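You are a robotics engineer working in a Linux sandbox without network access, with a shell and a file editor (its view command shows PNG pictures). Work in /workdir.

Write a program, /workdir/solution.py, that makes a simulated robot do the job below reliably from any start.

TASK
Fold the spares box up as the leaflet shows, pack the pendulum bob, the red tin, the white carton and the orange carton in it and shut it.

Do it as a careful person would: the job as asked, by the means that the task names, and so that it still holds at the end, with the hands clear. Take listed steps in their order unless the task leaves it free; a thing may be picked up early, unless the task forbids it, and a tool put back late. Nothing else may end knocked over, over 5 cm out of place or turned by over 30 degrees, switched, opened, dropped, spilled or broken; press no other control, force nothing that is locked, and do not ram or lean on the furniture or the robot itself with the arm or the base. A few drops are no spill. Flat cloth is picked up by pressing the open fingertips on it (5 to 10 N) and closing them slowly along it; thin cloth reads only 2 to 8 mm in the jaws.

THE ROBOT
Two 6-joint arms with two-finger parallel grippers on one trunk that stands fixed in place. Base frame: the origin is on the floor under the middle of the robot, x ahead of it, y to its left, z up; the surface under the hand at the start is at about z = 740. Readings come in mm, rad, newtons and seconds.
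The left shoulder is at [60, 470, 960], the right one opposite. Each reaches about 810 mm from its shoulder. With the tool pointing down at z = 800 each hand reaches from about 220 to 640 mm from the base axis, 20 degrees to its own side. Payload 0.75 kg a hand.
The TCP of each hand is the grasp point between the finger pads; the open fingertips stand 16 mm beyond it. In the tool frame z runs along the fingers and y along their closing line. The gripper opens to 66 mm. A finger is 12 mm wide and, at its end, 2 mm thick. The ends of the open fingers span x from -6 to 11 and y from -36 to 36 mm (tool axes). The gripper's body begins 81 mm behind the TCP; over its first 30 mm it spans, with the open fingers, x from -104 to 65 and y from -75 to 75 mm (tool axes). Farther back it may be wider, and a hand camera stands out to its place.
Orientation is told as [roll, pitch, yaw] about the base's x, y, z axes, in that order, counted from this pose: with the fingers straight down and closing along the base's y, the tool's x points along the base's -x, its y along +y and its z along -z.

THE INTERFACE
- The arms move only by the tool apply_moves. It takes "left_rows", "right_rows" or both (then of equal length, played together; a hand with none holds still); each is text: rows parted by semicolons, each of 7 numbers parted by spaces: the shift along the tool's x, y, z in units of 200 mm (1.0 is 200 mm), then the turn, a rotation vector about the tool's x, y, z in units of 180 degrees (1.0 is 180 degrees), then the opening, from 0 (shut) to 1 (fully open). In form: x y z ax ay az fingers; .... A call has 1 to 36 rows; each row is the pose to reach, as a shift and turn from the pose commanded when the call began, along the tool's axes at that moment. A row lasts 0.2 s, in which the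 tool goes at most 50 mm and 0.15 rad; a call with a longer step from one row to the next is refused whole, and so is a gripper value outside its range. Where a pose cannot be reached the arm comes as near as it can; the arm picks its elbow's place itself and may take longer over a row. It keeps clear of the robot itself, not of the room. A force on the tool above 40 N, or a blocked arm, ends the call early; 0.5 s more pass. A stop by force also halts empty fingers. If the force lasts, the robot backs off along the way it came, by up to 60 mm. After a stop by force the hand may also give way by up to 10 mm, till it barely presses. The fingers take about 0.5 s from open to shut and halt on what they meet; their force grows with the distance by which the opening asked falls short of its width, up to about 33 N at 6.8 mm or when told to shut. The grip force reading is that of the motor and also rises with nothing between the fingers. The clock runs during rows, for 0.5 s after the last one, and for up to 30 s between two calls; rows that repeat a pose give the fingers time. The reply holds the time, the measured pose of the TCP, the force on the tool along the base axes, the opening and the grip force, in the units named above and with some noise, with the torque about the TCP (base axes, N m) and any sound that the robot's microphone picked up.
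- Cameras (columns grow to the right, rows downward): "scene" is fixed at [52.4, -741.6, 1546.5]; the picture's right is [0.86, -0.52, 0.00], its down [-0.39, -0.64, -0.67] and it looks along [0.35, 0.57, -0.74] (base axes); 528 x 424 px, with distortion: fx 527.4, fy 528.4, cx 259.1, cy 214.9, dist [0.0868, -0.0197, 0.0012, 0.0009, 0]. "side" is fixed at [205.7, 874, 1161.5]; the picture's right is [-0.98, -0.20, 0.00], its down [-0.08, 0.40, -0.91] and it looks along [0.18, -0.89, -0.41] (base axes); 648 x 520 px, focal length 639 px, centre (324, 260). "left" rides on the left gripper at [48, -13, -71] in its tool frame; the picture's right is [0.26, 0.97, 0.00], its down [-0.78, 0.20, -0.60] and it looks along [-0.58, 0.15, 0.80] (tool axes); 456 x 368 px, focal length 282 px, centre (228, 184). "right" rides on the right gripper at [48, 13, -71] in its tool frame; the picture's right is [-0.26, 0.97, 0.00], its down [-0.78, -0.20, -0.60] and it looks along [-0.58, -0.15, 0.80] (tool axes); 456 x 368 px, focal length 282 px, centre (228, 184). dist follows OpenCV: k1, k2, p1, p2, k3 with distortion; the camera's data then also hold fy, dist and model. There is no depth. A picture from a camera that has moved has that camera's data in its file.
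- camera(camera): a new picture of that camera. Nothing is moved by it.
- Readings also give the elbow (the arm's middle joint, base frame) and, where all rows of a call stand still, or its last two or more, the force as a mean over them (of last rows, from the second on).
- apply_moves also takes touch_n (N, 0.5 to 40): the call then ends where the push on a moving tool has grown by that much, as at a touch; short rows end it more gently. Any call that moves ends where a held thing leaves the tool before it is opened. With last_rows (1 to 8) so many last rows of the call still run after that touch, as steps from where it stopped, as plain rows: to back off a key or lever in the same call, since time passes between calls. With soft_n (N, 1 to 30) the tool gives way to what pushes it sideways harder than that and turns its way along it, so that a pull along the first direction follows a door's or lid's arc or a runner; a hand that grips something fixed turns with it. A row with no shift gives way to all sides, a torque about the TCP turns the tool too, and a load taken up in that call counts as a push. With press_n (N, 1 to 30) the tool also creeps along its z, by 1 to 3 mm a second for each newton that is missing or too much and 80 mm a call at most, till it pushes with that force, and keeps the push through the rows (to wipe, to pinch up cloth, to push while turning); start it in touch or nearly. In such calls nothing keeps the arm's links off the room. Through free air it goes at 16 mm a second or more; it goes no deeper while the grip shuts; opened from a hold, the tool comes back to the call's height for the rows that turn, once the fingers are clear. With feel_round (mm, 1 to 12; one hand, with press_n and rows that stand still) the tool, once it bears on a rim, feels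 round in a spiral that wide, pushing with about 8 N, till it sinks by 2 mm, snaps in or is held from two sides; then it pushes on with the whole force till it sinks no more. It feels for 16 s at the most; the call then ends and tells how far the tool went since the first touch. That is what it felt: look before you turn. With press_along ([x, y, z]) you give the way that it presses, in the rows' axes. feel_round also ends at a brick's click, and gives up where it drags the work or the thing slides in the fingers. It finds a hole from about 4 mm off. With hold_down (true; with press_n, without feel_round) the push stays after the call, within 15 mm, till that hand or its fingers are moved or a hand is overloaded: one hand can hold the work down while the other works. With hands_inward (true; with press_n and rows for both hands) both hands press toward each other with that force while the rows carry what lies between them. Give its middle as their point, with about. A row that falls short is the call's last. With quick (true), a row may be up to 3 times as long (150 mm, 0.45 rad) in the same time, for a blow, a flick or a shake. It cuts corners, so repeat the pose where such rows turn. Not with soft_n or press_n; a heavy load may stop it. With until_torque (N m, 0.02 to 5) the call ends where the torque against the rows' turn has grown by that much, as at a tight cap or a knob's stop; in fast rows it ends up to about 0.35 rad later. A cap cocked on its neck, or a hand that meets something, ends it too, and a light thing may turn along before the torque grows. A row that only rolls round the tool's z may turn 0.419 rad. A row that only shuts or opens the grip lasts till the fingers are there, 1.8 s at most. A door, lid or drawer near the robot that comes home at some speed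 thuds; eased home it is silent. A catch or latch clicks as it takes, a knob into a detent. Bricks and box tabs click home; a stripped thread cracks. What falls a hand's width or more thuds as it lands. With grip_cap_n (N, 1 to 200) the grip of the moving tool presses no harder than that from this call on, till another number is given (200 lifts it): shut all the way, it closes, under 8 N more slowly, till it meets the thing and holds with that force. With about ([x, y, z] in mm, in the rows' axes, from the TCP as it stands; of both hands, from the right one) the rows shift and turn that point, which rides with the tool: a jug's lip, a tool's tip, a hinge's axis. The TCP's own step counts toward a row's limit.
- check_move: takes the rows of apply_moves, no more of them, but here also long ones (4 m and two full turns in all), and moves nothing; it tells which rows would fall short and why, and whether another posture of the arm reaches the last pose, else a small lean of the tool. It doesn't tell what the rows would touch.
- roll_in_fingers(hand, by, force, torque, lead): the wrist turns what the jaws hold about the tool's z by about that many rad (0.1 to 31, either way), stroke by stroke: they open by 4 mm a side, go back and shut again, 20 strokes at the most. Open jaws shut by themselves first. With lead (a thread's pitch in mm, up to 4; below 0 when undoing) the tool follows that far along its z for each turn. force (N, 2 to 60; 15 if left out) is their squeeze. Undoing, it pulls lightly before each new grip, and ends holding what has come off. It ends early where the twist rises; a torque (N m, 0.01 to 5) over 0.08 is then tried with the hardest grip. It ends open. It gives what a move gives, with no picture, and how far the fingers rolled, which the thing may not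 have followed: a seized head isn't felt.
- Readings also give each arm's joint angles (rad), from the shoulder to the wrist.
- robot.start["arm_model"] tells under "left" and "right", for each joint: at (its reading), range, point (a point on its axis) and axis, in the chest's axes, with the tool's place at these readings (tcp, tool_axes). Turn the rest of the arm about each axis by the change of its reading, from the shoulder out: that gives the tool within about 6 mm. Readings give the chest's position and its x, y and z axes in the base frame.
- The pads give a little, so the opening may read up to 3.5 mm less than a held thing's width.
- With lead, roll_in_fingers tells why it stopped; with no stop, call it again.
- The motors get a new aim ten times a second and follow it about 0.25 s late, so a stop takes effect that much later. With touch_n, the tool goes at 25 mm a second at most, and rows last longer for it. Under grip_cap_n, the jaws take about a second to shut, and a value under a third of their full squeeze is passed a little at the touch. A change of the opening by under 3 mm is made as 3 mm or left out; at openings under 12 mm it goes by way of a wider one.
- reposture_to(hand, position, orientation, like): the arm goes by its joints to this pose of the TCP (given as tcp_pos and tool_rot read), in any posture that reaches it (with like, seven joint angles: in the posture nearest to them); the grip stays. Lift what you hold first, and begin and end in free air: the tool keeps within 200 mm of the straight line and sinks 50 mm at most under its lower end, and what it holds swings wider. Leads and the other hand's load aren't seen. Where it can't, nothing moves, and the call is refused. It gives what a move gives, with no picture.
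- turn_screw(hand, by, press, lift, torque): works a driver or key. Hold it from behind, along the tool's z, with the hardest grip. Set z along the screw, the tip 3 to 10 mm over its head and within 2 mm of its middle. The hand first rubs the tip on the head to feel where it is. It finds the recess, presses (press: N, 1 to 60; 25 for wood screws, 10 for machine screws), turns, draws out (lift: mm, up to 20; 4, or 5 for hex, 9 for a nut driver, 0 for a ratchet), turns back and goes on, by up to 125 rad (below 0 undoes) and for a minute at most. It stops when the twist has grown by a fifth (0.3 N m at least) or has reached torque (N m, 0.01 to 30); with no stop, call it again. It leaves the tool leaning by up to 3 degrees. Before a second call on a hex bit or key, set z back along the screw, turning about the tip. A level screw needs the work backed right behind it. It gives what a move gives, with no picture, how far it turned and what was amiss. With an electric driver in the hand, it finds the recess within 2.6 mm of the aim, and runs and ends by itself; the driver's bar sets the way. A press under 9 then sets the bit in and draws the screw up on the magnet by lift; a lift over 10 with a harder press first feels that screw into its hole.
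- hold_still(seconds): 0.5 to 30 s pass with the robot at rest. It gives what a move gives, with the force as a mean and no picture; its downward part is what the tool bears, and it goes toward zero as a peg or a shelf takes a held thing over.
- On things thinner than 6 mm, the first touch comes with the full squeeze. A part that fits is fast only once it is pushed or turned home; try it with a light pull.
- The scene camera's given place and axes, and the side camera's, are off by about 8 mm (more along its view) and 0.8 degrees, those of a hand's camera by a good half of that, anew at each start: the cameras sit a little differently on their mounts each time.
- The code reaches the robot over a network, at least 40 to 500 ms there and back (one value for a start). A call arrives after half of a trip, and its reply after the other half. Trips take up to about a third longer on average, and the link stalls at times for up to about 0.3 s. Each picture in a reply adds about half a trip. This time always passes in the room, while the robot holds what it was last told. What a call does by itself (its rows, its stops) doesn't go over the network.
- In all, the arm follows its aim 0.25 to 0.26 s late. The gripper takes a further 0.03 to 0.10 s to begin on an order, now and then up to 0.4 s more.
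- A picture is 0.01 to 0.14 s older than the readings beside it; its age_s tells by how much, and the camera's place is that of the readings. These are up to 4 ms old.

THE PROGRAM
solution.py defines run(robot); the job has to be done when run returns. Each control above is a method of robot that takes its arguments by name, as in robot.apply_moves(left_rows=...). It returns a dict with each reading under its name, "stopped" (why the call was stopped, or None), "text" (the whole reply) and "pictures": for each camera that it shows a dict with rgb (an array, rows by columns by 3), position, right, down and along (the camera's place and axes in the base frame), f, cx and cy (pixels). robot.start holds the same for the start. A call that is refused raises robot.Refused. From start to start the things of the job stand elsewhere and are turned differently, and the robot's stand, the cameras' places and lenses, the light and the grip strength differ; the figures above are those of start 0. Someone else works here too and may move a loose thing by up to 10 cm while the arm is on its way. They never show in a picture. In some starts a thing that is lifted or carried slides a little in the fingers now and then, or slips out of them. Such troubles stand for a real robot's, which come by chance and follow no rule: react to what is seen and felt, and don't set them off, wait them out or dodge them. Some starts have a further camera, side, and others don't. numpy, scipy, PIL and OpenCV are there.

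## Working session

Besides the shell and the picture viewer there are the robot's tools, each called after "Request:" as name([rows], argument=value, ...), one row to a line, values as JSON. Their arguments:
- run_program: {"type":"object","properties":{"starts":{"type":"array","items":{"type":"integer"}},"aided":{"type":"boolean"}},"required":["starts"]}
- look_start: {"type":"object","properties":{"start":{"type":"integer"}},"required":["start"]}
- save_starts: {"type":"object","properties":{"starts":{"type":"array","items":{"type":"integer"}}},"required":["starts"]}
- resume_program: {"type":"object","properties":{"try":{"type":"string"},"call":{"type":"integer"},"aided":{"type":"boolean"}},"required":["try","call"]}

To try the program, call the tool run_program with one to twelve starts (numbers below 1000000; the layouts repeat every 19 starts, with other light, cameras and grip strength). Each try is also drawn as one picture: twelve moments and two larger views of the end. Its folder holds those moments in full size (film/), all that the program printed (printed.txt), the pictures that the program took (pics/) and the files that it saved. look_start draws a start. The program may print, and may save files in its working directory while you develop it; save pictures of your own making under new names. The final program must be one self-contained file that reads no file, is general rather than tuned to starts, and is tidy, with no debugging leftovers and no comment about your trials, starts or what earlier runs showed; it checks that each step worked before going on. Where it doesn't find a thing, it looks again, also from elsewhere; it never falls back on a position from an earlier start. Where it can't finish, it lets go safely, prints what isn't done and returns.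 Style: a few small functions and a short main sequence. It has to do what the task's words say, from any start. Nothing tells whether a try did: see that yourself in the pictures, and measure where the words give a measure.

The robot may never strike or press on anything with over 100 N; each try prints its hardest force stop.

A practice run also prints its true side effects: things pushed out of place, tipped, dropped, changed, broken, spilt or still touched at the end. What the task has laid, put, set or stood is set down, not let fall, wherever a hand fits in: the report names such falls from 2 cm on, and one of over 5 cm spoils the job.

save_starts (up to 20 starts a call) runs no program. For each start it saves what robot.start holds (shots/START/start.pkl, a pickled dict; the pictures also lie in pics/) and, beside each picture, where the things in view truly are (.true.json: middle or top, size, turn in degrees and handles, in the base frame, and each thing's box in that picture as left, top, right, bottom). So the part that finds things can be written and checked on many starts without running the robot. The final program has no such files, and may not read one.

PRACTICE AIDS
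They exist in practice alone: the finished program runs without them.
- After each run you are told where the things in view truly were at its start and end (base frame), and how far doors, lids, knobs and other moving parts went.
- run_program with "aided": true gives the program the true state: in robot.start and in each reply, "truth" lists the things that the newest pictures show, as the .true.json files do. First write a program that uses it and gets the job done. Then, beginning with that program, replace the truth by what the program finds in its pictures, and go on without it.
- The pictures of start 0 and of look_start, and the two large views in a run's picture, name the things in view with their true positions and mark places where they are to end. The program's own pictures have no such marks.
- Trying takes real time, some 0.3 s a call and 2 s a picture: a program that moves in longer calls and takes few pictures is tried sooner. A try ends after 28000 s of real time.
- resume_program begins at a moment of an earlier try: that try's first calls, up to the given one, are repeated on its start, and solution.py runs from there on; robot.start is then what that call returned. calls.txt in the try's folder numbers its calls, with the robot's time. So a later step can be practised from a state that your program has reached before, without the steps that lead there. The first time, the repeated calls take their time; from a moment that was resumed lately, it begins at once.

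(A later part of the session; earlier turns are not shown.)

```bash
cd /workdir && sed -n 420,820p solution.py
```

```text
    blueness = np.where((green < 0) & (rgb.max(2) > 60), -red, -1)
    blue = abs(blueness - np.percentile(blueness, 96)) < 0.1
    return np.exp(vec(MAT - np.median(red[blue]), 0.7 * MAT - np.median(green[blue]), 0)).astype(np.float32)


class View:
    """A picture, and the place it was taken from."""

    def __init__(self, picture, gains, arm=None):
        self.picture, self.arm, self.q = picture, arm, arm.q if arm else None
        self.T = arm.eye(self.q) if arm else camera_frame(picture)
        self.rgb = cv2.GaussianBlur(picture["rgb"].astype(np.float32), (0, 0), 0.7) * gains
        self.glare = picture["rgb"].max(2) > 247
        self.chroma = -np.diff(np.log(self.rgb + 4)) * (self.rgb.max(2, keepdims=True) > 25)
        for side in (1, -1) if arm else ():
            finger = put(arm.truly(self.q)[0], (FINGER + Y * arm.width / 2) * (1, side, 1))
            self.chroma[self.covered([finger]) > 0] = np.nan
        self.warmth = self.chroma.sum(2)
        self.card = np.float32(abs(self.warmth - BROWN) < 0.22) - (self.warmth < MAT / 2)

    def covered(self, shapes):
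        """The pixels that convex shapes cover, each given by its corners."""
        mask = np.zeros(self.rgb.shape[:2], np.float32)
        for pixels in map(self.project, shapes):
            pixels = pixels[np.isfinite(pixels[:, 0])]
            if len(pixels):
                cv2.fillConvexPoly(mask, cv2.convexHull(np.int32((pixels - 0.5) * 8)), 1, shift=3)
        return mask

    def rectified(self, image, points):
        return sample(image, self.project(points))

    def project(self, points):
        """Pixels of points; not a number for those far out of view."""
        local = put(inv(self.T), points)
        x, y = np.moveaxis(local[..., :2] / np.where(local[..., 2:] > 15, local[..., 2:], np.nan), -1, 0)
        k1, k2, p1, p2, k3 = self.picture.get("dist", np.zeros(5))
        r = np.where(x * x + y * y < (1.5 if k1 else 30), x * x + y * y, np.nan)
        bulge = 1 + r * (k1 + r * (k2 + r * k3))
        x, y = x * bulge + 2 * p1 * x * y + p2 * (r + 2 * x * x), y * bulge + 2 * p2 * x * y + p1 * (r + 2 * y * y)
        c = self.picture
        return np.stack([x * c["f"] + c["cx"], y * c.get("fy", c["f"]) + c["cy"]], -1)


def sample(image, pixels):
    at = np.nan_to_num(pixels - 0.5, nan=-9).astype(np.float32)
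    return cv2.remap(image, at[..., 0], at[..., 1], cv2.INTER_LINEAR, borderValue=(np.nan,) * 3)


def grid(low, high, step, z):
    x, y = np.meshgrid(np.arange(low[0], high[0], step), np.arange(low[1], high[1], step))
    return np.stack([x, y, np.full_like(x, z)], -1).astype(float)


def search_box(views, angles=(), step=4.0):
    """Lay the box's outline over the pictures at every turn, layer by layer, and give the place where it covers most card."""
    table, half = grid((-150, -1050), (1000, 550), step, TABLE + CARD), int(370 / step)
    layers = {}
    for outline in Box(np.eye(4), angles).outlines():
        layers.setdefault(int(outline[:, 2].mean() // 30), []).append(outline)
    seen = {k: sum(np.nan_to_num(view.rectified(view.card, table + Z * (np.vstack(layer)[:, 2].mean() - CARD / 2))) for view in views)
            for k, layer in layers.items()}
    found = []
    for yaw in np.arange(-75, 76, 3):
        shapes = {k: np.zeros((2 * half + 1,) * 2, np.float32) for k in layers}
        for k, layer in layers.items():
            for outline in layer:
                cv2.fillPoly(shapes[k], [np.int32(np.round((outline @ turn(Z, yaw).T)[:, :2] / step + half))], 1)
        shapes[0] -= (cv2.dilate(shapes[0], np.ones((13, 13))) - shapes[0]) * (len(layers) == 1)
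        scores = sum(cv2.filter2D(seen[k], -1, shapes[k], borderType=cv2.BORDER_CONSTANT) for k in layers)
        _, score, _, (column, row) = cv2.minMaxLoc(scores)
        found.append((score, frame(table[row, column] - CARD * Z, turn(Z, yaw))))
    return Box(max(found, key=lambda pair: pair[0])[1], angles)


def overlap(views, box):
    """How many pixels of mat, of grey and of card the box covers in the views."""
    outlines = box.outlines()
    warmth = np.concatenate([view.warmth[view.covered(outlines) > 0] for view in views])
    return np.histogram(warmth[np.isfinite(warmth)], (-9, MAT / 2, BROWN - 0.22, BROWN + 0.46))[0]


def silhouette(view, box):
    """Points of the box that should stand out against the background: their panels, places and outward ways in the picture."""
    slabs, found = [], []
    for name, T in box.frames().items():
        points, ways = RIMS[name]
        lower = 1.8 if T[2, 2] > 0.99 else 0.5
        faces = put(T, [points + lower * Z, points + CARD * Z])
        slabs.append(faces.reshape(-1, 3))
        pixels = view.project(faces)
        run = view.project(faces[0] + ways @ T[:3, :3].T) - pixels[0]
        length = np.linalg.norm(run, axis=1)
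        good = np.isfinite(pixels.sum((0, 2))) & (length > 0.25)
        for sign in (1, -1):
            out = sign * run[good, ::-1] * (1, -1) / length[good, None]
            upper = ((pixels[1] - pixels[0])[good] * out).sum(1) > 0
            found.append((np.full(len(out), name), np.where(upper[:, None], faces[1, good], faces[0, good]), out))
    names, points, out = map(np.concatenate, zip(*found))
    if not len(names):
        return names, points, out
    free = (sample(view.covered(slabs), view.project(points)[:, None] + vec(2, 4, 6)[:, None] * out[:, None]) < 0.5).all(1)
    return names[free], points[free], out[free]


def edge_offsets(view, pixels, out, reach):
    """How far out from each pixel the card gives way to the mat; not a number where it doesn't."""
    steps = np.arange(-reach - 3, reach + 3.1, 0.5)
    line = pixels[:, None] + steps[:, None] * out[:, None]
    warmth, excess = np.nan_to_num(sample(view.warmth, line)), sample(view.rgb[..., 0] - view.rgb[..., 2], line)
    crossing = (warmth[:, :-12] > 0.15) & (warmth[:, 12:] < -0.2)
    score = crossing * (warmth[:, 5:-7] - warmth[:, 7:-5]) * np.exp(-0.5 * (steps[6:-6] / reach) ** 2)
    first = score.argmax(1)
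    window = np.take_along_axis(excess, first[:, None] + np.arange(13), 1)
    card, mat = window[:, 1:3].mean(1, keepdims=True), window[:, -3:-1].mean(1, keepdims=True)
    offsets = steps[first + 2] - 0.25 + 0.5 * np.clip((window[:, 2:11] - mat) / (card - mat + 1e-6), 0, 1).sum(1)
    return np.where(score.max(1) > 0.04, offsets, np.nan)


def edge_equations(view, box, reach, without):
    """The measured offsets of the silhouette, and how they depend on the box's pose and creases."""
    names, points, out = silhouette(view, box)
    if not len(names):
        return np.zeros((0, 6 + len(CREASES))), np.zeros(0), names
    pixels, frames = view.project(points), box.frames()
    slope = np.stack([((view.project(points + 0.1 * axis) - pixels) * out).sum(1) * 10 for axis in np.eye(3)], 1)
    local = slope @ box.T[:3, :3]
    J = np.hstack([local, np.cross(put(inv(box.T), points), local), np.zeros((len(points), len(CREASES)))])
    for name in set(names):
        mine = names == name
        while name != "base":
            panel, T = PANELS[name], frames[name]
            lever = points[mine] - put(T, (*panel.crease, CARD / 2))
            J[mine, 6 + CREASES.index(name)] = (np.cross(T[:3, :3] @ panel.axis, lever) * slope[mine]).sum(1)
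            name = panel.parent
    unwanted = J[:, [6 + CREASES.index(name) for name in without]].any(1)
    return np.nan_to_num(J), np.where(unwanted, np.nan, edge_offsets(view, pixels, out, reach)), names


Fit = namedtuple("Fit", "box spread matched")
FREE = vec(40, 40, 40, 0.1, 0.1, 0.1)
ON_TABLE = vec(15, 15, 0.7, 0.003, 0.003, 0.08)


def fit_box(views, box, doubt=ON_TABLE, loose=(), without=(), reaches=(20, 14, 9, 6, 4, 3)):
    """Fit the box to its outline in the views, without what hangs on some creases; loose names the creases that may give, with degrees."""
    prior = np.r_[doubt, [dict(loose).get(name, 0.01) * DEG for name in CREASES]] ** -2.0
    x, fitted = np.zeros(len(prior)), box
    for reach in reaches:
        J, offsets, names = map(np.concatenate, zip(*[edge_equations(view, fitted, reach, without) for view in views]))
        r, step, blur = np.nan_to_num(offsets), np.zeros(len(x)), max(0.6, reach / 5)
        for widen in (4, 2, 1, 1, 1):
            weight = np.isfinite(offsets) / (1 + ((r - J @ step) / (blur * widen)) ** 2) / (3 * blur) ** 2
            H = J.T @ (J * weight[:, None]) + np.diag(prior)
            step = np.linalg.solve(H, J.T @ (weight * r) - prior * x)
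        x += step
        fitted = Box(box.T @ twist(x), {name: box.angles[name] + x[6 + k] / DEG for k, name in enumerate(CREASES)})
    return Fit(fitted, np.linalg.inv(H), Counter(names[abs(offsets - J @ step) < 1.2]))


def refit(views, box, doubts):
    """Fit the box anew; the creases in doubt are first tried through their ranges of angles, the expected ones winning a tie."""
    def merit(angles):
        mat, grey, card = overlap(views, fitted.bent(angles))
        return card - grey - 2 * mat - 3 * sum(abs(angle - box.angles[name]) for name, angle in angles.items())
    loose = {name: 8 if name in doubts else 3 for name, angle in box.angles.items() if abs(angle) > 2 or name in doubts}
    widest = box.bent({name: low for name, (low, _) in doubts.items()})
    fitted = Box(fit_box(views, widest, loose=loose, without=doubts).box.T, box.angles)
    coarse = product(*[np.linspace(*ends, 6) for ends in doubts.values()])
    best = max([{name: box.angles[name] for name in doubts}, *(dict(zip(doubts, angles)) for angles in coarse)], key=merit)
    for name, (low, high) in [*doubts.items()] * 2:
        best = max(({**best, name: angle} for angle in np.arange(low, high + 1, 4)), key=merit)
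    return fit_box(views, fitted.bent(best), loose=loose, reaches=(12, 8, 5, 3))


ARM_DOUBT = np.r_[vec(2, 0.5, 0.5, 3, 3, 3) * DEG, 8, 8, 4, vec(0.4, 0.4) * DEG, 4, 4, 4, vec(0.4, 0.4, 0.4) * DEG]


def calibrate(sightings):
    """Find each arm's errors from views of the flat blank and their fits; give the blank, and by how much each view disagrees."""
    arms = list(dict.fromkeys(view.arm for view, _ in sightings))
    floor = np.diag(vec(0.6, 0.6, 0.6, 0.002, 0.002, 0.002) ** 2)
    terms = [(view, inv(fit.box.T) @ view.T, np.linalg.cholesky(np.linalg.inv(fit.spread[:6, :6] + floor)).T) for view, fit in sightings]
    start = level(sightings[0][1].box.T)

    def unpack(x):
        return dict(zip(arms, x[:-3].reshape(-1, 17) * ARM_DOUBT)), start @ twist([100 * x[-3], 100 * x[-2], 0, 0, 0, x[-1]])

    def misses(x):
        errors, place = unpack(x)
        return np.concatenate([x] + [weight @ untwist(seen @ inv(view.arm.eye(view.q, errors[view.arm])) @ place) for view, seen, weight in terms])

    best = least_squares(misses, np.zeros(17 * len(arms) + 3), loss="soft_l1", f_scale=2, max_nfev=20)
    errors, place = unpack(best.x)
    for arm in arms:
        arm.errors = errors[arm]
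    return Box(place), np.sqrt(np.mean(best.fun[len(best.x):].reshape(-1, 6) ** 2, 1))


def level(T):
    """The same place, laid flat on the table."""
    return frame((*T[:2, 3], TABLE), turn(Z, heading(T[:3, 0])))


Kind = namedtuple("Kind", "length width heights hues enough")
KINDS = {
    "pendulum bob": Kind(55, 55, (5, 12), (70, 105), 0.6),
    "red tin": Kind(52, 52, (3, 19), (-25, 30), 0.5),
    "white carton": Kind(75, 30, (11, 19), None, 0.7),
    "orange carton": Kind(60, 45, (3, 20), (33, 70), 0.73),
}
Thing = namedtuple("Thing", "name place yaw")
CARD_CHROMA, WHITE_CHROMA = vec(0.17, 0.22), vec(-0.02, -0.08)


def oddness(view, box):
    """How surely each pixel shows something that is neither mat nor box."""
    least, hidden = view.rgb.min(2), np.isnan(view.warmth)
    usual = cv2.medianBlur(np.uint8(np.where(hidden, np.median(least[~hidden]), least).clip(0, 255)), 151)
    off_mat = np.maximum((view.warmth - 0.05) / 0.3, (np.log((least + 4) / (usual + 4.0)) - 0.25) / 0.3)
    on_box = cv2.dilate(view.covered(box.outlines()), np.ones((5, 5))) > 0
    light = view.rgb[..., 0] / np.percentile(np.r_[view.rgb[on_box & (view.card > 0), 0], 255], 85)
    tinted = np.minimum((np.linalg.norm(view.chroma - CARD_CHROMA, axis=2) - 0.12) / 0.12, (light - 0.42) / 0.15)
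    off_card = np.maximum(np.minimum(tinted, (view.warmth - 0.75 * MAT) / 0.1), (light - 1.1) / 0.08)
    return np.float32(np.where(on_box, off_card, off_mat + view.glare).clip(0, 1))


def seen_mean(maps):
    """The mean of maps where they show anything."""
    count = np.isfinite(maps).sum(0)
    return np.float32(np.nansum(maps, 0) / np.where(count, count, np.nan))


def template(kind, yaw, step):
    """Weights that add up to one over a thing's shape and to minus one on a ring a little way round it."""
    offsets = np.arange(-round(54 / step), round(54 / step) + 1) * step
    along, across, _ = np.moveaxis(np.stack(np.meshgrid(offsets, offsets, 0), -1)[:, :, 0] @ turn(Z, yaw), -1, 0)
    outside = np.hypot(along, across) - kind.width / 2
    if kind.length > kind.width:
        outside = np.maximum(abs(along) - kind.length / 2, abs(across) - kind.width / 2)
    inner, gap, outer = (np.clip(0.5 - (outside - rim) / step, 0, 1) for rim in (0, 4, 11))
    return np.float32(inner / inner.sum() - (outer - gap) / (outer - gap).sum())


class Scene:
    """What some views show of the loose things on the table."""

    def __init__(self, views, box):
        self.views, self.box, self.odd = views, box, [oddness(view, box) for view in views]

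    def solid(self, points, heights):
        """How surely something fills the room over points of the table, at all of these heights."""
        return seen_mean([np.min([view.rectified(odd, points + Z * height) for height in heights], 0) for view, odd in zip(self.views, self.odd)])

    def colour(self, points, blur):
        """The strength and hue of the things' colour round points; what glares counts least."""
        sums = 0
        for view, odd in zip(self.views, self.odd):
            tint = view.chroma - WHITE_CHROMA
            weight = odd ** 2 * (np.sum(tint ** 2, 2) + 0.02) * np.where(view.glare, 0.15, 1)
            sums += np.nan_to_num(view.rectified(np.float32(np.dstack([tint, odd * 0 + 1]) * weight[..., None]), points))
        red, yellow, weight = np.moveaxis(cv2.GaussianBlur(sums, (0, 0), blur), -1, 0)
        return np.hypot(red, yellow) / (weight + 1e-9), np.arctan2(yellow, red) / DEG

    def match(self, kind, points, yaws, where):
        """The score, place and turn at which a kind's shape and colour fit best."""
        step, found = points[0, 1, 0] - points[0, 0, 0], []
        solid = np.nan_to_num(self.solid(points, kind.heights), nan=0.3)
        strength, hue = self.colour(points + Z * kind.heights[-1], 13 / step)
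        coloured = strength < 0.2 if kind.hues is None else (strength > 0.15) & (kind.hues[0] < hue) & (hue < kind.hues[1])
        allowed = coloured & (where(points) if where else ~self.box.contains(points))
        for yaw in yaws if kind.length > kind.width else (0,):
            scores = cv2.filter2D(solid, -1, template(kind, yaw, step), borderType=cv2.BORDER_REPLICATE)
            _, score, _, (column, row) = cv2.minMaxLoc(scores * allowed)
            found.append((score, points[row, column], yaw))
        return max(found, key=lambda hit: hit[0])

    def find(self, name, low, high, leeway=0, where=None):
        """The thing of that name between two corners, or None; it is sought outside the box, or at the points that pass the test where."""
        kind = KINDS[name]
        _, place, yaw = self.match(kind, grid(low, high, 3, TABLE), range(0, 180, 10), where)
        score, place, yaw = self.match(kind, grid(place - 60, place + 60, 1, TABLE), range(yaw - 8, yaw + 9), where)
        if name == "pendulum bob":
            tab = self.solid(place + np.array([[(r * np.cos(a), r * np.sin(a), 0) for a in np.arange(0, 360, 5) * DEG] for r in (32, 35)]), (9,))
            yaw = 5 * np.argmax(sum(np.roll(np.nansum(tab, 0), shift) for shift in (-2, -1, 0, 1, 2)))
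        return Thing(name, place, yaw) if score > kind.enough - leeway else None


HANDY = {"left": vec(340, 260, 950), "right": vec(340, -400, 950)}
TURNS = [(-70, 10, -20), (-60, -10, 25), (-25, 30, 0), (-10, -15, -30), (10, -15, 30), (25, 30, 0), (60, -10, -25), (70, 10, 20)]


class Job:
    """The robot, its cameras, and what it knows of the box."""

    def __init__(self, robot):
        self.rig = Rig(robot)
        self.left, self.right = self.rig.left, self.rig.right
        self.gains = {name: cast_of(picture["rgb"]) for name, picture in robot.start["pictures"].items()}
        self.box = None

    def view(self, name):
        return View(self.rig.robot.camera(camera=name)["pictures"][name], self.gains[name], getattr(self.rig, name, None))

    def look(self, arm, target, turns, distance=330):
        """Views of a target between the open fingers, with the wrist at about each yaw, pitch and roll."""
        views, sight = [], arm.mount[:3, :3] @ turn(X, 6) @ Z
        for yaw, pitch, roll in turns:
            R = turn(Z, heading(arm.out_to(target)) + yaw) @ turn(Y, pitch) @ turn(X, roll) @ aimed(Y)
            wish = np.clip(target - R @ (sight * distance + arm.mount[:3, 3]), (280, -999, self.rig.headroom + 30), (470, 999, 1150))
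            for retreat in np.arange(0, 0.8, 0.08):
                place = wish + retreat * (HANDY[arm.side] - wish)
                swivel = Rotation.align_vectors([unit(target - place - R @ arm.mount[:3, 3])], [R @ sight])[0].as_matrix()
                spot = Spot(frame(place, swivel @ R), 1)
                if arm.reaches(spot):
                    arm.travel(spot)
                    views.append(self.view(arm.side))
                    break
        return views

    def know(self, box):
        self.box = box
        self.rig.headroom = max(np.vstack(box.outlines())[:, 2].max() + 50, TABLE + 100)

    def see(self, arm, v, doubts=()):
        """Look at the box about v and bring its place and creases up to date; doubts gives creases' least, likely and greatest angles."""
        doubts = dict(doubts)
        self.know(self.box.bent({name: angles[1] for name, angles in doubts.items()}))
        box, views = self.box, []
        for turns in ([(-35, 12, 0), (35, 12, 0)], [(0, 25, 0), (60, 5, 15)], [(-60, 5, -15), (0, -10, 0)]):
            views = views[-1:] + self.look(arm, box.at(0, v, 20), turns)
            for lost in (False, True):
                box = search_box(views, self.box.angles) if lost else box
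                fit = refit(views, box, {name: angles[::2] for name, angles in doubts.items()})
                mat, _, card = overlap(views, fit.box)
                if sum(fit.matched.values()) > 90 and mat < 0.012 * card:
                    return self.know(Box(level(fit.box.T), fit.box.angles))
        raise Stuck("the box is not to be seen as it should be")


def calibrate_arms(job):
    """Learn from the flat blank how far the arms' readings are off."""
    for _ in range(3):
        sightings = []
        for arm, v in ((job.right, -40), (job.left, 20)):
            fits = [(view, fit_box([view], search_box([view]), FREE)) for view in job.look(arm, job.box.at(0, v, 0), TURNS, 310)]
            sightings += [(view, fit) for view, fit in fits if sum(fit.matched.values()) > 60]
        while min(sum(view.arm is arm for view, _ in sightings) for arm in (job.left, job.right)) >= 4:
            box, misses = calibrate(sightings)
            if misses.max() < 2:
                job.know(box)
                return
            del sightings[misses.argmax()]
    raise Stuck("the flat blank is not to be found")


def find_blank(job):
    views = [job.view("scene"), job.view("right")]
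    job.know(search_box(views + job.look(job.right, vec(400, -280, TABLE), [(-30, 10, 0), (30, 10, 0)], 400)))
    calibrate_arms(job)


EVERYWHERE = (vec(190, -330, 0), vec(780, 620, 0))
SURVEY = [("left", (440, 90)), ("left", (390, 400)), ("right", (560, -90)), ("right", (330, 0))]
PARKING = (vec(305, 250, 0), vec(520, 600, 0))
MIDDLE = (vec(305, 20, 0), vec(520, 250, 0))
CELLS = {"pendulum bob": (-33, 31), "red tin": (34, 38), "white carton": (42, -36), "orange carton": (-32, -46)}
Grasp = namedtuple("Grasp", "arm thing R width cost")


def survey(job, places=SURVEY):
    """What lies on the table."""
    views = []
    for side, place in places:
        views += job.look(getattr(job.rig, side), vec(*place, TABLE), [(-40, -3, 0), (40, -3, 0)], 380)
    return Scene(views, job.box)


def locate(job, name, scene):
    """Where a thing lies; if it is not in the scene, add views from elsewhere."""
    for place in product((330, 560), (150, -150, 420)):
        thing = scene.find(name, *EVERYWHERE)
        if thing:
            return thing
        arm = job.left if place[1] > 0 else job.right
        scene = Scene(scene.views + job.look(arm, vec(*place, TABLE), [(-60, 0, 0), (0, 0, 0), (60, 0, 0)]), job.box)
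    thing = scene.find(name, *EVERYWHERE, 0.08)
    if not thing:
        raise Stuck(f"the {name} is not to be found")
    return thing


def look_closely(job, arm, thing):
    scene = Scene(job.look(arm, thing.place, [(-45, 0, 0), (45, 0, 0)], 250), job.box)
    return scene.find(thing.name, thing.place - 130, thing.place + 130, 0.05)


class Room:
    """How far each place on the table is from anything other than the thing to be moved."""

    def __init__(self, scene, box, thing):
```

```bash
cd /workdir && sed -n 820,1230p solution.py
```

```text
    def __init__(self, scene, box, thing):
        self.points = grid(*EVERYWHERE, 4, TABLE)
        solid = scene.solid(self.points, (12,))
        taken = np.uint8(solid > 0.4)
        kind, local = KINDS[thing.name], (self.points - thing.place) @ turn(Z, thing.yaw)
        taken[(abs(local[..., 0]) < kind.length / 2 + 14) & (abs(local[..., 1]) < kind.width / 2 + 9)] = 0
        outlines = [(np.int32((outline - EVERYWHERE[0])[:, :2] / 4), np.ptp(outline[:, 2])) for outline in box.outlines()]
        cv2.polylines(taken, [corners for corners, height in outlines if height > 40], True, 1, 2)
        self.to_things = 4 * cv2.distanceTransform(1 - taken, cv2.DIST_L2, 5)
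        taken[np.isnan(solid)] = 1
        for corners, _ in outlines:
            cv2.fillPoly(taken, [corners], 1)
        self.to_any = 4 * cv2.distanceTransform(1 - taken, cv2.DIST_L2, 5)

    def crowding(self, spot):
        """By how many mm the fingertips and the hand's low parts come too near to things."""
        body = put(spot.T, HULL[4:])
        tips = [tip_of(spot.T, spot.grip, finger) for finger in (1, -1)]
        points = np.vstack([tips, body[body[:, 2] < TABLE + 58]])
        free = np.nan_to_num(sample(self.to_things, (points[None, :, :2] - EVERYWHERE[0][:2]) / 4)[0], nan=99)
        return np.maximum(np.where(np.arange(len(points)) < 2, 12, 25) - free, 0).sum()

    def places(self, low, high):
        """Free places between two corners, the ones near the first corner first."""
        points, free = self.points[::5, ::5].reshape(-1, 3), self.to_any[::5, ::5].ravel()
        good = (free > 48) & np.all((points[:, :2] > low[:2]) & (points[:, :2] < high[:2]), 1)
        cost = np.linalg.norm((points - low)[:, :2] * (1, 0.5), axis=1) + 6 * np.maximum(66 - free, 0)
        return points[good][np.argsort(cost[good])]


def at_thing(place, R, opening, lift=0):
    """The Spot that has the fingertips astride a thing."""
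    return hand(place + Z * (4.5 + lift) + 4.5 * R[:, 2] * (1, 1, 0), R, min(opening / GAP, 1))


def holds_on(thing, square):
    """Where the fingers may close on a thing: the angle to its length, a skew, the width there, how far off its middle they may be, and a cost."""
    kind = KINDS[thing.name]
    if kind.length > kind.width:
        ways = [(90, skew, kind.width, 14, abs(skew)) for skew in ((0,) if square else (0, -14, 14, -28, 28))]
        return ways + ([] if square or kind.length > GAP - 5 else [(0, 0, kind.length, 9, 45)])
    if thing.name == "pendulum bob":
        return [(angle, 0, kind.width, 6, ((angle - 90) / 12) ** 2) for angle in range(30, 151, 15)]
    return [(angle, 0, kind.width, 6, 0) for angle in range(0, 180, 15)]


def grasps(arm, thing, room, slants, square=False):
    """The ways in which an arm can take a thing, the best first; a hand at full stretch takes it by its nearer end."""
    found, out = [], arm.out_to(thing.place)
    for (angle, skew, width, spare, cost), slant, flip, side in product(holds_on(thing, square), slants, (1, -1), (1, -1)):
        onward = turn(Z, thing.yaw + angle) @ Y * side
        R = turn(Z, skew) @ aimed(flip * np.cross(Z, onward), lean(onward, slant))
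        cost += slant + 2 * max(abs(heading(-R[:, 0] @ turn(Z, heading(out)))) / 20 - 3, 0)
        for short in (0, spare) if slant > 25 and onward @ out > 0 else (0,):
            part = thing._replace(place=thing.place - short * onward)
            found.append(Grasp(arm, part, R, width, cost + 2 * short + 3 * room.crowding(at_thing(part.place, R, width + 20))))
    for grasp in sorted(found, key=lambda grasp: grasp.cost):
        if arm.reaches(*[at_thing(grasp.thing.place + unit(out) * 8, grasp.R, GAP, lift) for lift in (0, 70)]):
            yield grasp


def holds(grasp):
    return abs(grasp.arm.width - grasp.width + 1) < 5.5 and grasp.arm.read("grasp_force") > 3


def carry(grasp, place, yaw, height):
    """Take a thing, carry it at a height, turn it by yaw and set it down at a place; false if it was missed or lost."""
    arm, here, R, wide = grasp.arm, grasp.thing.place, grasp.R, grasp.width + 20
    arm.travel(at_thing(here, R, wide, 70))
    arm.move(*[at_thing(here, R, wide)] * 2, *[at_thing(here, R, 0)] * 4, step=14)
    if holds(grasp):
        arm.move(at_thing(here, R, 0, height), step=20, free=True)
    if holds(grasp):
        here, R = place, turn(Z, yaw) @ R
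        arm.travel(at_thing(here, R, 0, height), over=0)
    if arm.width > 5:
        arm.move(*[at_thing(here, R, 0, 0.5)] * 2, step=10, laden=True)
    done = here is place and holds(grasp)
    loose = Spot(arm.pose, min((arm.width + 11) / GAP, 1))
    arm.move(loose, loose, loose, at_thing(here, R, loose.grip * GAP, 80), step=20, free=True)
    return done


def way_aside(arm, thing, room):
    """A grasp, a place and a turn that bring a thing to the left hand's side of the table, or nearer to it if the hand has to lean far."""
    choice = [grasp for slant in (0, 10, 20, 30, 38, 45) for grasp in islice(grasps(arm, thing, room, (slant,)), 3)]
    for allowed, grasp, swivel in product((0, 25), sorted(choice, key=lambda grasp: grasp.cost)[:12], (0, -25, 25)):
        upright = arm.side == "left" and grasp.R[2, 2] < -0.9
        for place in room.places(*(PARKING if upright else MIDDLE)):
            yaw = heading(arm.out_to(place) @ turn(Z, heading(arm.out_to(thing.place)))) + swivel
            down = at_thing(place, turn(Z, yaw) @ grasp.R, grasp.width + 9)
            if room.crowding(down) <= allowed and arm.reaches(down, raised(down, TABLE + 100)):
                return grasp, place, yaw


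def set_aside(job, scene, thing):
    room = Room(scene, job.box, thing)
    ways = [way for way in (way_aside(arm, thing, room) for arm in (job.left, job.right)) if way]
    if not ways:
        raise Stuck(f"the {thing.name} is out of reach")
    arm = min((way[0] for way in ways), key=lambda grasp: grasp.cost + 25 * (grasp.arm is job.right)).arm
    thing = look_closely(job, arm, thing)
    way = thing and way_aside(arm, thing, room)
    if way:
        carry(*way, 58)


def clear_table(job):
    """Bring the things to be packed out of the way of the folding."""
    for _ in range(14):
        scene = survey(job)
        things = [locate(job, name, scene) for name in KINDS]
        astray = [thing for thing in things if thing.place[1] < PARKING[0][1] - 15 or thing.place[0] > PARKING[1][0] + 15]
        if not astray:
            return
        set_aside(job, scene, min(astray, key=lambda thing: np.linalg.norm(job.left.out_to(thing.place))))
    raise Stuck("the things could not be set aside")


def way_in(job, thing, room):
    """A grasp, a place and a turn that bring a thing to its cell in the box."""
    arm = job.left
    for grasp, half in product(grasps(arm, thing, room, (0, 8, 16), square=True), (0, 180)):
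        yaw = heading(job.box.along(1, 0, 0)) - heading(grasp.R[:, 1]) + half
        place = job.box.at(*CELLS[thing.name], CARD) - turn(Z, thing.yaw + yaw) @ X * 5 * (thing.name == "pendulum bob")
        down = at_thing(place, turn(Z, yaw) @ grasp.R, grasp.width + 9)
        if arm.strain(down, raised(down, TABLE + 105), down._replace(T=frame(unit(arm.out_to(place)) * 8) @ down.T)) < 2.4:
            return grasp, place, yaw


def put_in(job, scene, thing):
    """Carry a thing to its cell, and tell whether it got there; one that lies awkwardly is only set down elsewhere."""
    room, thing = Room(scene, job.box, thing), look_closely(job, job.left, thing)
    way = thing and way_in(job, thing, room)
    if thing and not way:
        set_aside(job, scene, thing)
    return bool(way) and carry(*way, 68)


def look_inside(job, name, filled):
    """A scene of the box's inside, and the thing if it shows there, clear of the cells that are already filled."""
    def where(points):
        apart = [np.linalg.norm(points - job.box.at(*cell, 0), axis=-1) > 32 for cell in filled]
        return np.all([job.box.contains(points), *apart], 0)
    middle = job.box.at(0, 0, 0)
    scene = Scene(job.look(job.left, middle + 20 * Z, [(-50, 8, 0), (0, 15, 0), (50, 8, 0)], 280), job.box)
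    return scene, scene.find(name, middle - 110, middle + 110, KINDS[name].enough - 0.4, where)


def straighten(job, scene, thing):
    """Take up a thing that has slipped into the box and set it in its cell, if the fingers fit beside it."""
    way = way_in(job, thing._replace(place=thing.place + CARD * Z), Room(scene, job.box, thing))
    if way and way[0].cost < 45:
        carry(*way, 68)


def pack_thing(job, name, filled):
    """A thing is packed once two of these hold: it was set down in the box, it shows there, it is gone from its old place."""
    for _ in range(6):
        scene = survey(job, SURVEY[:2])
        thing = locate(job, name, scene)
        job.see(job.left, 0)
        carried = put_in(job, scene, thing)
        scene, inside = look_inside(job, name, filled)
        if inside and not carried:
            straighten(job, scene, inside)
            scene, inside = look_inside(job, name, filled)
        if inside and carried or (inside or carried) and not look_closely(job, job.left, thing):
            return
    raise Stuck(f"the {name} could not be packed")


def pack(job):
    for count, name in enumerate(CELLS):
        pack_thing(job, name, list(CELLS.values())[:count])


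LIFTS = {"inner wall": (0, 142.3, 47.2), "left side": (86.5, -30, 49.5), "right side": (-86.5, -30, 49.5)}
WALLS = {"front wall": ((0, 83, 12), X, 8.5), "left side": ((87.5, -20, 22), Y, 3), "right side": ((-87.5, -20, 22), Y, 3)}
WIDEST = GAP + 1.6
SKEW = -3
FAR_SIDE, NEAR_SIDE, BACK_EARS, FRONT, ROLLING, PACKING = (362, -170), (382, -170), (368, -172), (368, -100), (368, -22), (368, 45)


def slide(job, goal, place, opening):
    """Press two fingertips on a place of the box and slide it to a goal."""
    arm, box = job.right, job.box

    def spot(T, lift=0, push=np.zeros(3)):
        R = T[:3, :3] @ aimed(flip * Y, lean(X, slant))
        return hand(put(T, (*place, CARD + 1 + lift)), R, opening / GAP, 0, push)
    for slant, flip in product((12, 24, 36), (1, -1)):
        if arm.strain(spot(box.T, 80), spot(box.T), spot(goal), spot(goal, 80)) < 2.5:
            break
    arm.travel(spot(box.T, 80))
    arm.move(spot(box.T, 10), spot(box.T), spot(box.T, 0, -13 * Z), step=20)
    on_box, aim, onward = put(inv(box.T), arm.tip()), box.T, goal
    for _ in range(3):
        short = (put(goal, on_box) - arm.tip()) * (1, 1, 0)
        if aim is not box.T:
            if np.linalg.norm(short) < 4:
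                break
            onward = frame(short * min(1, 15 / np.linalg.norm(short))) @ aim
        pull = 5 * short / max(np.linalg.norm(short), 5)
        arm.move(*[spot(blend(aim, onward, t), 0, pull - 13 * Z) for t in np.linspace(0.1, 1, 10)], step=10, spin=3)
        aim = onward
    aim = frame((arm.tip() - put(goal, on_box)) * (1, 1, 0)) @ goal
    arm.move(spot(aim, 0, -13 * Z), spot(aim), spot(aim, 12), spot(aim, 80), step=20, free=True)
    job.know(Box(aim, box.angles))


class Hold:
    """A hand that holds the box by one of its upright walls."""

    def __init__(self, arm, box, wall, slant):
        self.arm, self.box, self.wall = arm, box, wall
        self.point, along, self.thickness = WALLS[wall]
        self.R = min((aimed(flip * np.cross(Z, along), lean(along, slant)) for flip in (1, -1)),
                     key=lambda R: arm.strain(hand(box.at(*self.point), box.T[:3, :3] @ R, 0.5)))

    def __enter__(self):
        self.arm.travel(self.spot(0.55, 85), stay=True)
        self.arm.move(self.spot(0.55), self.spot(0.55), *[self.spot(0)] * 4, step=16)
        if not 0.25 < self.arm.width / self.thickness < 1.7:
            self.__exit__()
            raise Stuck(f"the {self.wall} could not be gripped")
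        return self

    def __exit__(self, *_):
        self.arm.move(self.spot(0), *[self.spot(0.55)] * 3, self.spot(0.55, 85), step=20, free=True)
        self.arm.rest()

    def spot(self, grip=0, lift=0, tilt=0, press=0):
        """The hand's Spot, with the box tilted about its back edge."""
        T = frame(Z * (lift + tilt / 20)) @ self.box.T @ about(-86.5 * Y, turn(X, tilt))
        return hand(put(T, self.point), T[:3, :3] @ self.R, grip, 0, -Z * press)

    def drag(self, place, yaw=0):
        self.box = Box(frame((*place, TABLE), turn(Z, yaw)), self.box.angles)
        self.arm.move(self.spot(), self.spot(press=8), step=10, spin=3)
        return self.box.T


def place_box(job, place):
    """Bring the box to a working place and square it: by a side once one is up; until then a big turn is tried by the far back ear."""
    walls = [name for name in ("right side", "left side") if job.box.angles[name] > 70]
    for attempt in range(7):
        askew = abs(SKEW - heading(job.box.along(1, 0, 0)))
        if np.linalg.norm(job.box.T[:2, 3] - place) < max(12, 4 * attempt) and (askew < 4 + attempt or attempt > 2 and not walls):
            return
        if walls:
            with Hold(job.right, job.box, walls[0], 10) as hold:
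                job.know(Box(hold.drag(place, SKEW), job.box.angles))
        else:
            by_ear = askew > 8 and attempt < 2 and job.box.angles["left side"] < 3
            slide(job, frame((*place, TABLE), turn(Z, SKEW)), *(((111, -112), 42) if by_ear else ((0, -10), 60)))
        job.see(job.right, -30)
    raise Stuck("the box could not be brought into reach")


class Straddle:
    """A hand astride a crease: the heel finger pins the flat card inside it, the other one works the panel outside."""

    def __init__(self, arm, box, name):
        *place, self.length = LIFTS[name]
        out = np.cross(Z, PANELS[name].axis)
        self.arm, self.name, self.out = arm, name, box.along(*out)
        self.H = box.T @ frame((*place, 0), np.column_stack([out, np.cross(Z, out), Z]))
        strains = {}
        for self.heel in (1, -1):
            strains[self.heel] = arm.strain(self.spot(10, -4, 60), self.spot(10, 25, 60))
        self.heel = min(strains, key=strains.get)

    def axes(self, tilt):
        return aimed(-self.heel * self.out, lean(self.out, tilt))

    def spot(self, inside, tilt, width, squeeze=0, height=CARD, press=0, pull=0):
        push = -Z * press * np.interp(tilt, (20, 45), (1, 0.7)) - self.out * pull
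        spot = hand(put(self.H, (-inside, 0, height)), self.axes(tilt), max(width - 1.6, 0) / GAP, self.heel, push)
        return spot._replace(grip=max(spot.grip - squeeze / GAP, 0))

    def edge(self, inside, angle):
        """How far the panel's edge is from the heel, and at what tilt."""
        c, s = cos_sin(angle)
        x, z = inside + self.length * c + 1.5 * s, self.length * s - 1.5 * c - 1.5
        return np.hypot(x, z), np.arctan2(z, x) / DEG


def pinch_up(fingers, last, pin=None):
    """Pinch a flat panel between its edge and the heel, which creeps on to last mm inside the crease, and roll the hand over the heel."""
    arm, length, spot = fingers.arm, fingers.length, fingers.spot
    first, press = min(WIDEST - length - 4, 16), 18
    wide, (pull, firm) = first + length + 4, (10, 14) if pin else (2, 11.5)

    def go(*way, **options):
        return pin.bear(arm, way, **options) if pin else arm.move(*way, **options)
    arm.travel(spot(first, -4, wide, height=75))
    arm.move(spot(first, -4, wide, height=12), spot(first, -4, wide), spot(first, -4, wide, press=14), step=14)
    go(*[spot(first + (last - first) * t, 1.5 * t - 4, wide + (length + last - wide) * t, 4 * t, press=press, pull=pull * t / 2) for t in np.linspace(0.2, 1, 5)])
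    for angle in (0, 2, 6, 11, 17, 23, 29, 35, 40, 45):
        tighter = arm.read("grasp_force") < firm and arm.width + 1.6 > length + 1.5
        press = max(min(press, press + 30 - np.linalg.norm(arm.read("wrist_force"))), 12)
        width, tilt = fingers.edge(last, angle)
        calm = go(spot(last, max(tilt, -2.5), width, press=press, pull=pull)._replace(grip=arm.grip - tighter * 3.1 / GAP))
        if not calm or angle > 5 and arm.read("grasp_force") < 1.5:
            break
    free = spot(last + 4, tilt, WIDEST, height=9)
    go(*[spot(last, tilt, arm.width + 1.6, height=height)._replace(grip=arm.grip) for height in (CARD, 6)], free, free, step=8)
    arm.move(free._replace(T=frame(Z * 55) @ free.T @ frame(-Z * 25)), free=True)


class Pin:
    """A hand that pins the base with its fingertips, leaning back out of the other one's way."""

    def __init__(self, arm, box, v, slant):
        back = box.along(0, 1 if arm.side == "left" else -1, 0)
        R = aimed(np.cross(Z, back), lean(-back, slant))
        self.arm, self.at = arm, box.at(0, v, CARD + 5 * np.sin(slant * DEG))
        self.R = max((R, R @ turn(Z, 180)), key=lambda axes: axes[2, 0])

    def __enter__(self):
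        self.arm.travel(self.lifted(95), stay=True)
        self.arm.move(self.lifted(10), self.lifted(0), self.against(np.zeros(3)), step=20)
        return self

    def __exit__(self, *_):
        self.arm.move(self.lifted(0), self.lifted(15), self.lifted(110), step=20, free=True)
        self.arm.rest()

    def lifted(self, height):
        return hand(self.at + Z * height, self.R, 0.3)

    def against(self, force):
        """The Spot that takes most of a force which the other hand puts on the blank."""
        return hand(self.at, self.R, 0.3, 0, -0.7 * force * (1, 1, 0) - Z * 16)

    def bear(self, arm, way, **options):
        """Let the other arm work along a way, and push back meanwhile."""
        return arm.rig.move({arm: way, self.arm: [self.against(spot.load[:3]) for spot in way]}, **options)


def sweep(fingers, pin, angle, goal):
    """Push a raised side far over with the outer finger and keep it there, so that it springs back upright."""
    arm, length = fingers.arm, fingers.length

    def spot(bend, clear=0, lift=0, push=1):
        c, s = cos_sin(bend)
        lever = np.interp(bend, (angle, 100), (length, length - 12))
        x, z = (length if bend < 90 else lever) * c + 1.5 * s, max(length * s - 13, 2) if bend < 90 else lever * s + 1.5 - 1.5 * c
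        force = push * fingers.H[:3, :3] @ vec(-6.5 * (s if bend > 90 else 1), 0, 6.5 * min(c, 0))
        return hand(put(fingers.H, (x + clear, 0, z + lift)), fingers.axes(0), np.interp(bend, (30, 80), (0.95, 0.5)), -fingers.heel, force)
    arm.travel(spot(angle, 7, 80, 0))
    arm.move(spot(angle, 7, 0, 0), spot(angle, 0, 0, 0), step=14)
    pin.bear(arm, [spot(bend) for bend in np.linspace(angle, goal, 21)])
    arm.rig.robot.hold_still(seconds=30)
    pin.bear(arm, [spot(bend, push=0) for bend in np.linspace(goal, 60, 8)])
    arm.move(spot(60, 5, 60, 0), free=True)


def fold_side(job, name, place, goal):
    """Pinch a side up until a finger gets behind it, and sweep it over."""
    ears = {name.replace("side", end): (-12, 0, 12) for end in ("front ear", "back ear")}
    for _ in range(3):
        place_box(job, place)
        with Pin(job.left, job.box, 60, 40) as pin:
            job.see(job.right, -60)
            for _ in range(4):
                if job.box.angles[name] < 15:
                    pinch_up(Straddle(job.right, job.box, name), 7, pin)
                    job.see(job.right, -60, {name: (0, 16, 36)})
            if job.box.angles[name] >= 15:
                sweep(Straddle(job.right, job.box, name), pin, job.box.angles[name], goal)
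        job.see(job.right, -20, {name: (0, 84, 108), **ears})
        if job.box.angles[name] > 74:
            return
    raise Stuck(f"the {name} is not folded up")


def twist_ear(arm, pin, box, name):
    """Take an ear loosely between the fingers and twist it round, far enough for it to spring back square."""
    u, v = np.sign(PANELS[name].outline[0])
    hinge, start = box.at(88 * u, 83.3 * v, 24), box.angles[name]

    def spot(bend, width, lift=0):
        c, s = cos_sin(bend)
        R = aimed(flip * box.along(u * c, v * s, 0), lean(arm.out_to(hinge), slant))
        return hand(hinge + box.along(-42 * u * s, 42 * v * c, lift), R, width / GAP)
    for slant, flip in product(range(0, 30, 5), (1, -1)):
        way = [spot(bend, 8) for bend in np.linspace(start, 160, 24)]
        if arm.reaches(spot(start, 48, 65), *way):
            break
    arm.travel(spot(start, 48, 65))
    arm.move(spot(start, 48), spot(start, 28), spot(start, 8), spot(start, 8), step=14)
    pin.bear(arm, way, spin=7.5)
    pin.bear(arm, [spot(bend, 8) for bend in np.linspace(150, 82, 11)] + [spot(82, 24)] * 2, spin=7.5)
    arm.move(spot(82, 24, 65), free=True)


def fold_ears(job, end, arm, pin, v):
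    """Fold both ears at one end of the box in."""
    with pin:
        job.see(arm, v)
        for name in (f"left {end} ear", f"right {end} ear"):
            for _ in range(3):
                if job.box.angles[name] < 55:
                    twist_ear(arm, pin, job.box, name)
                    job.see(arm, v, {name: (-10, 78, 78)})
            if job.box.angles[name] < 55:
                raise Stuck(f"the {name} is not folded in")
```

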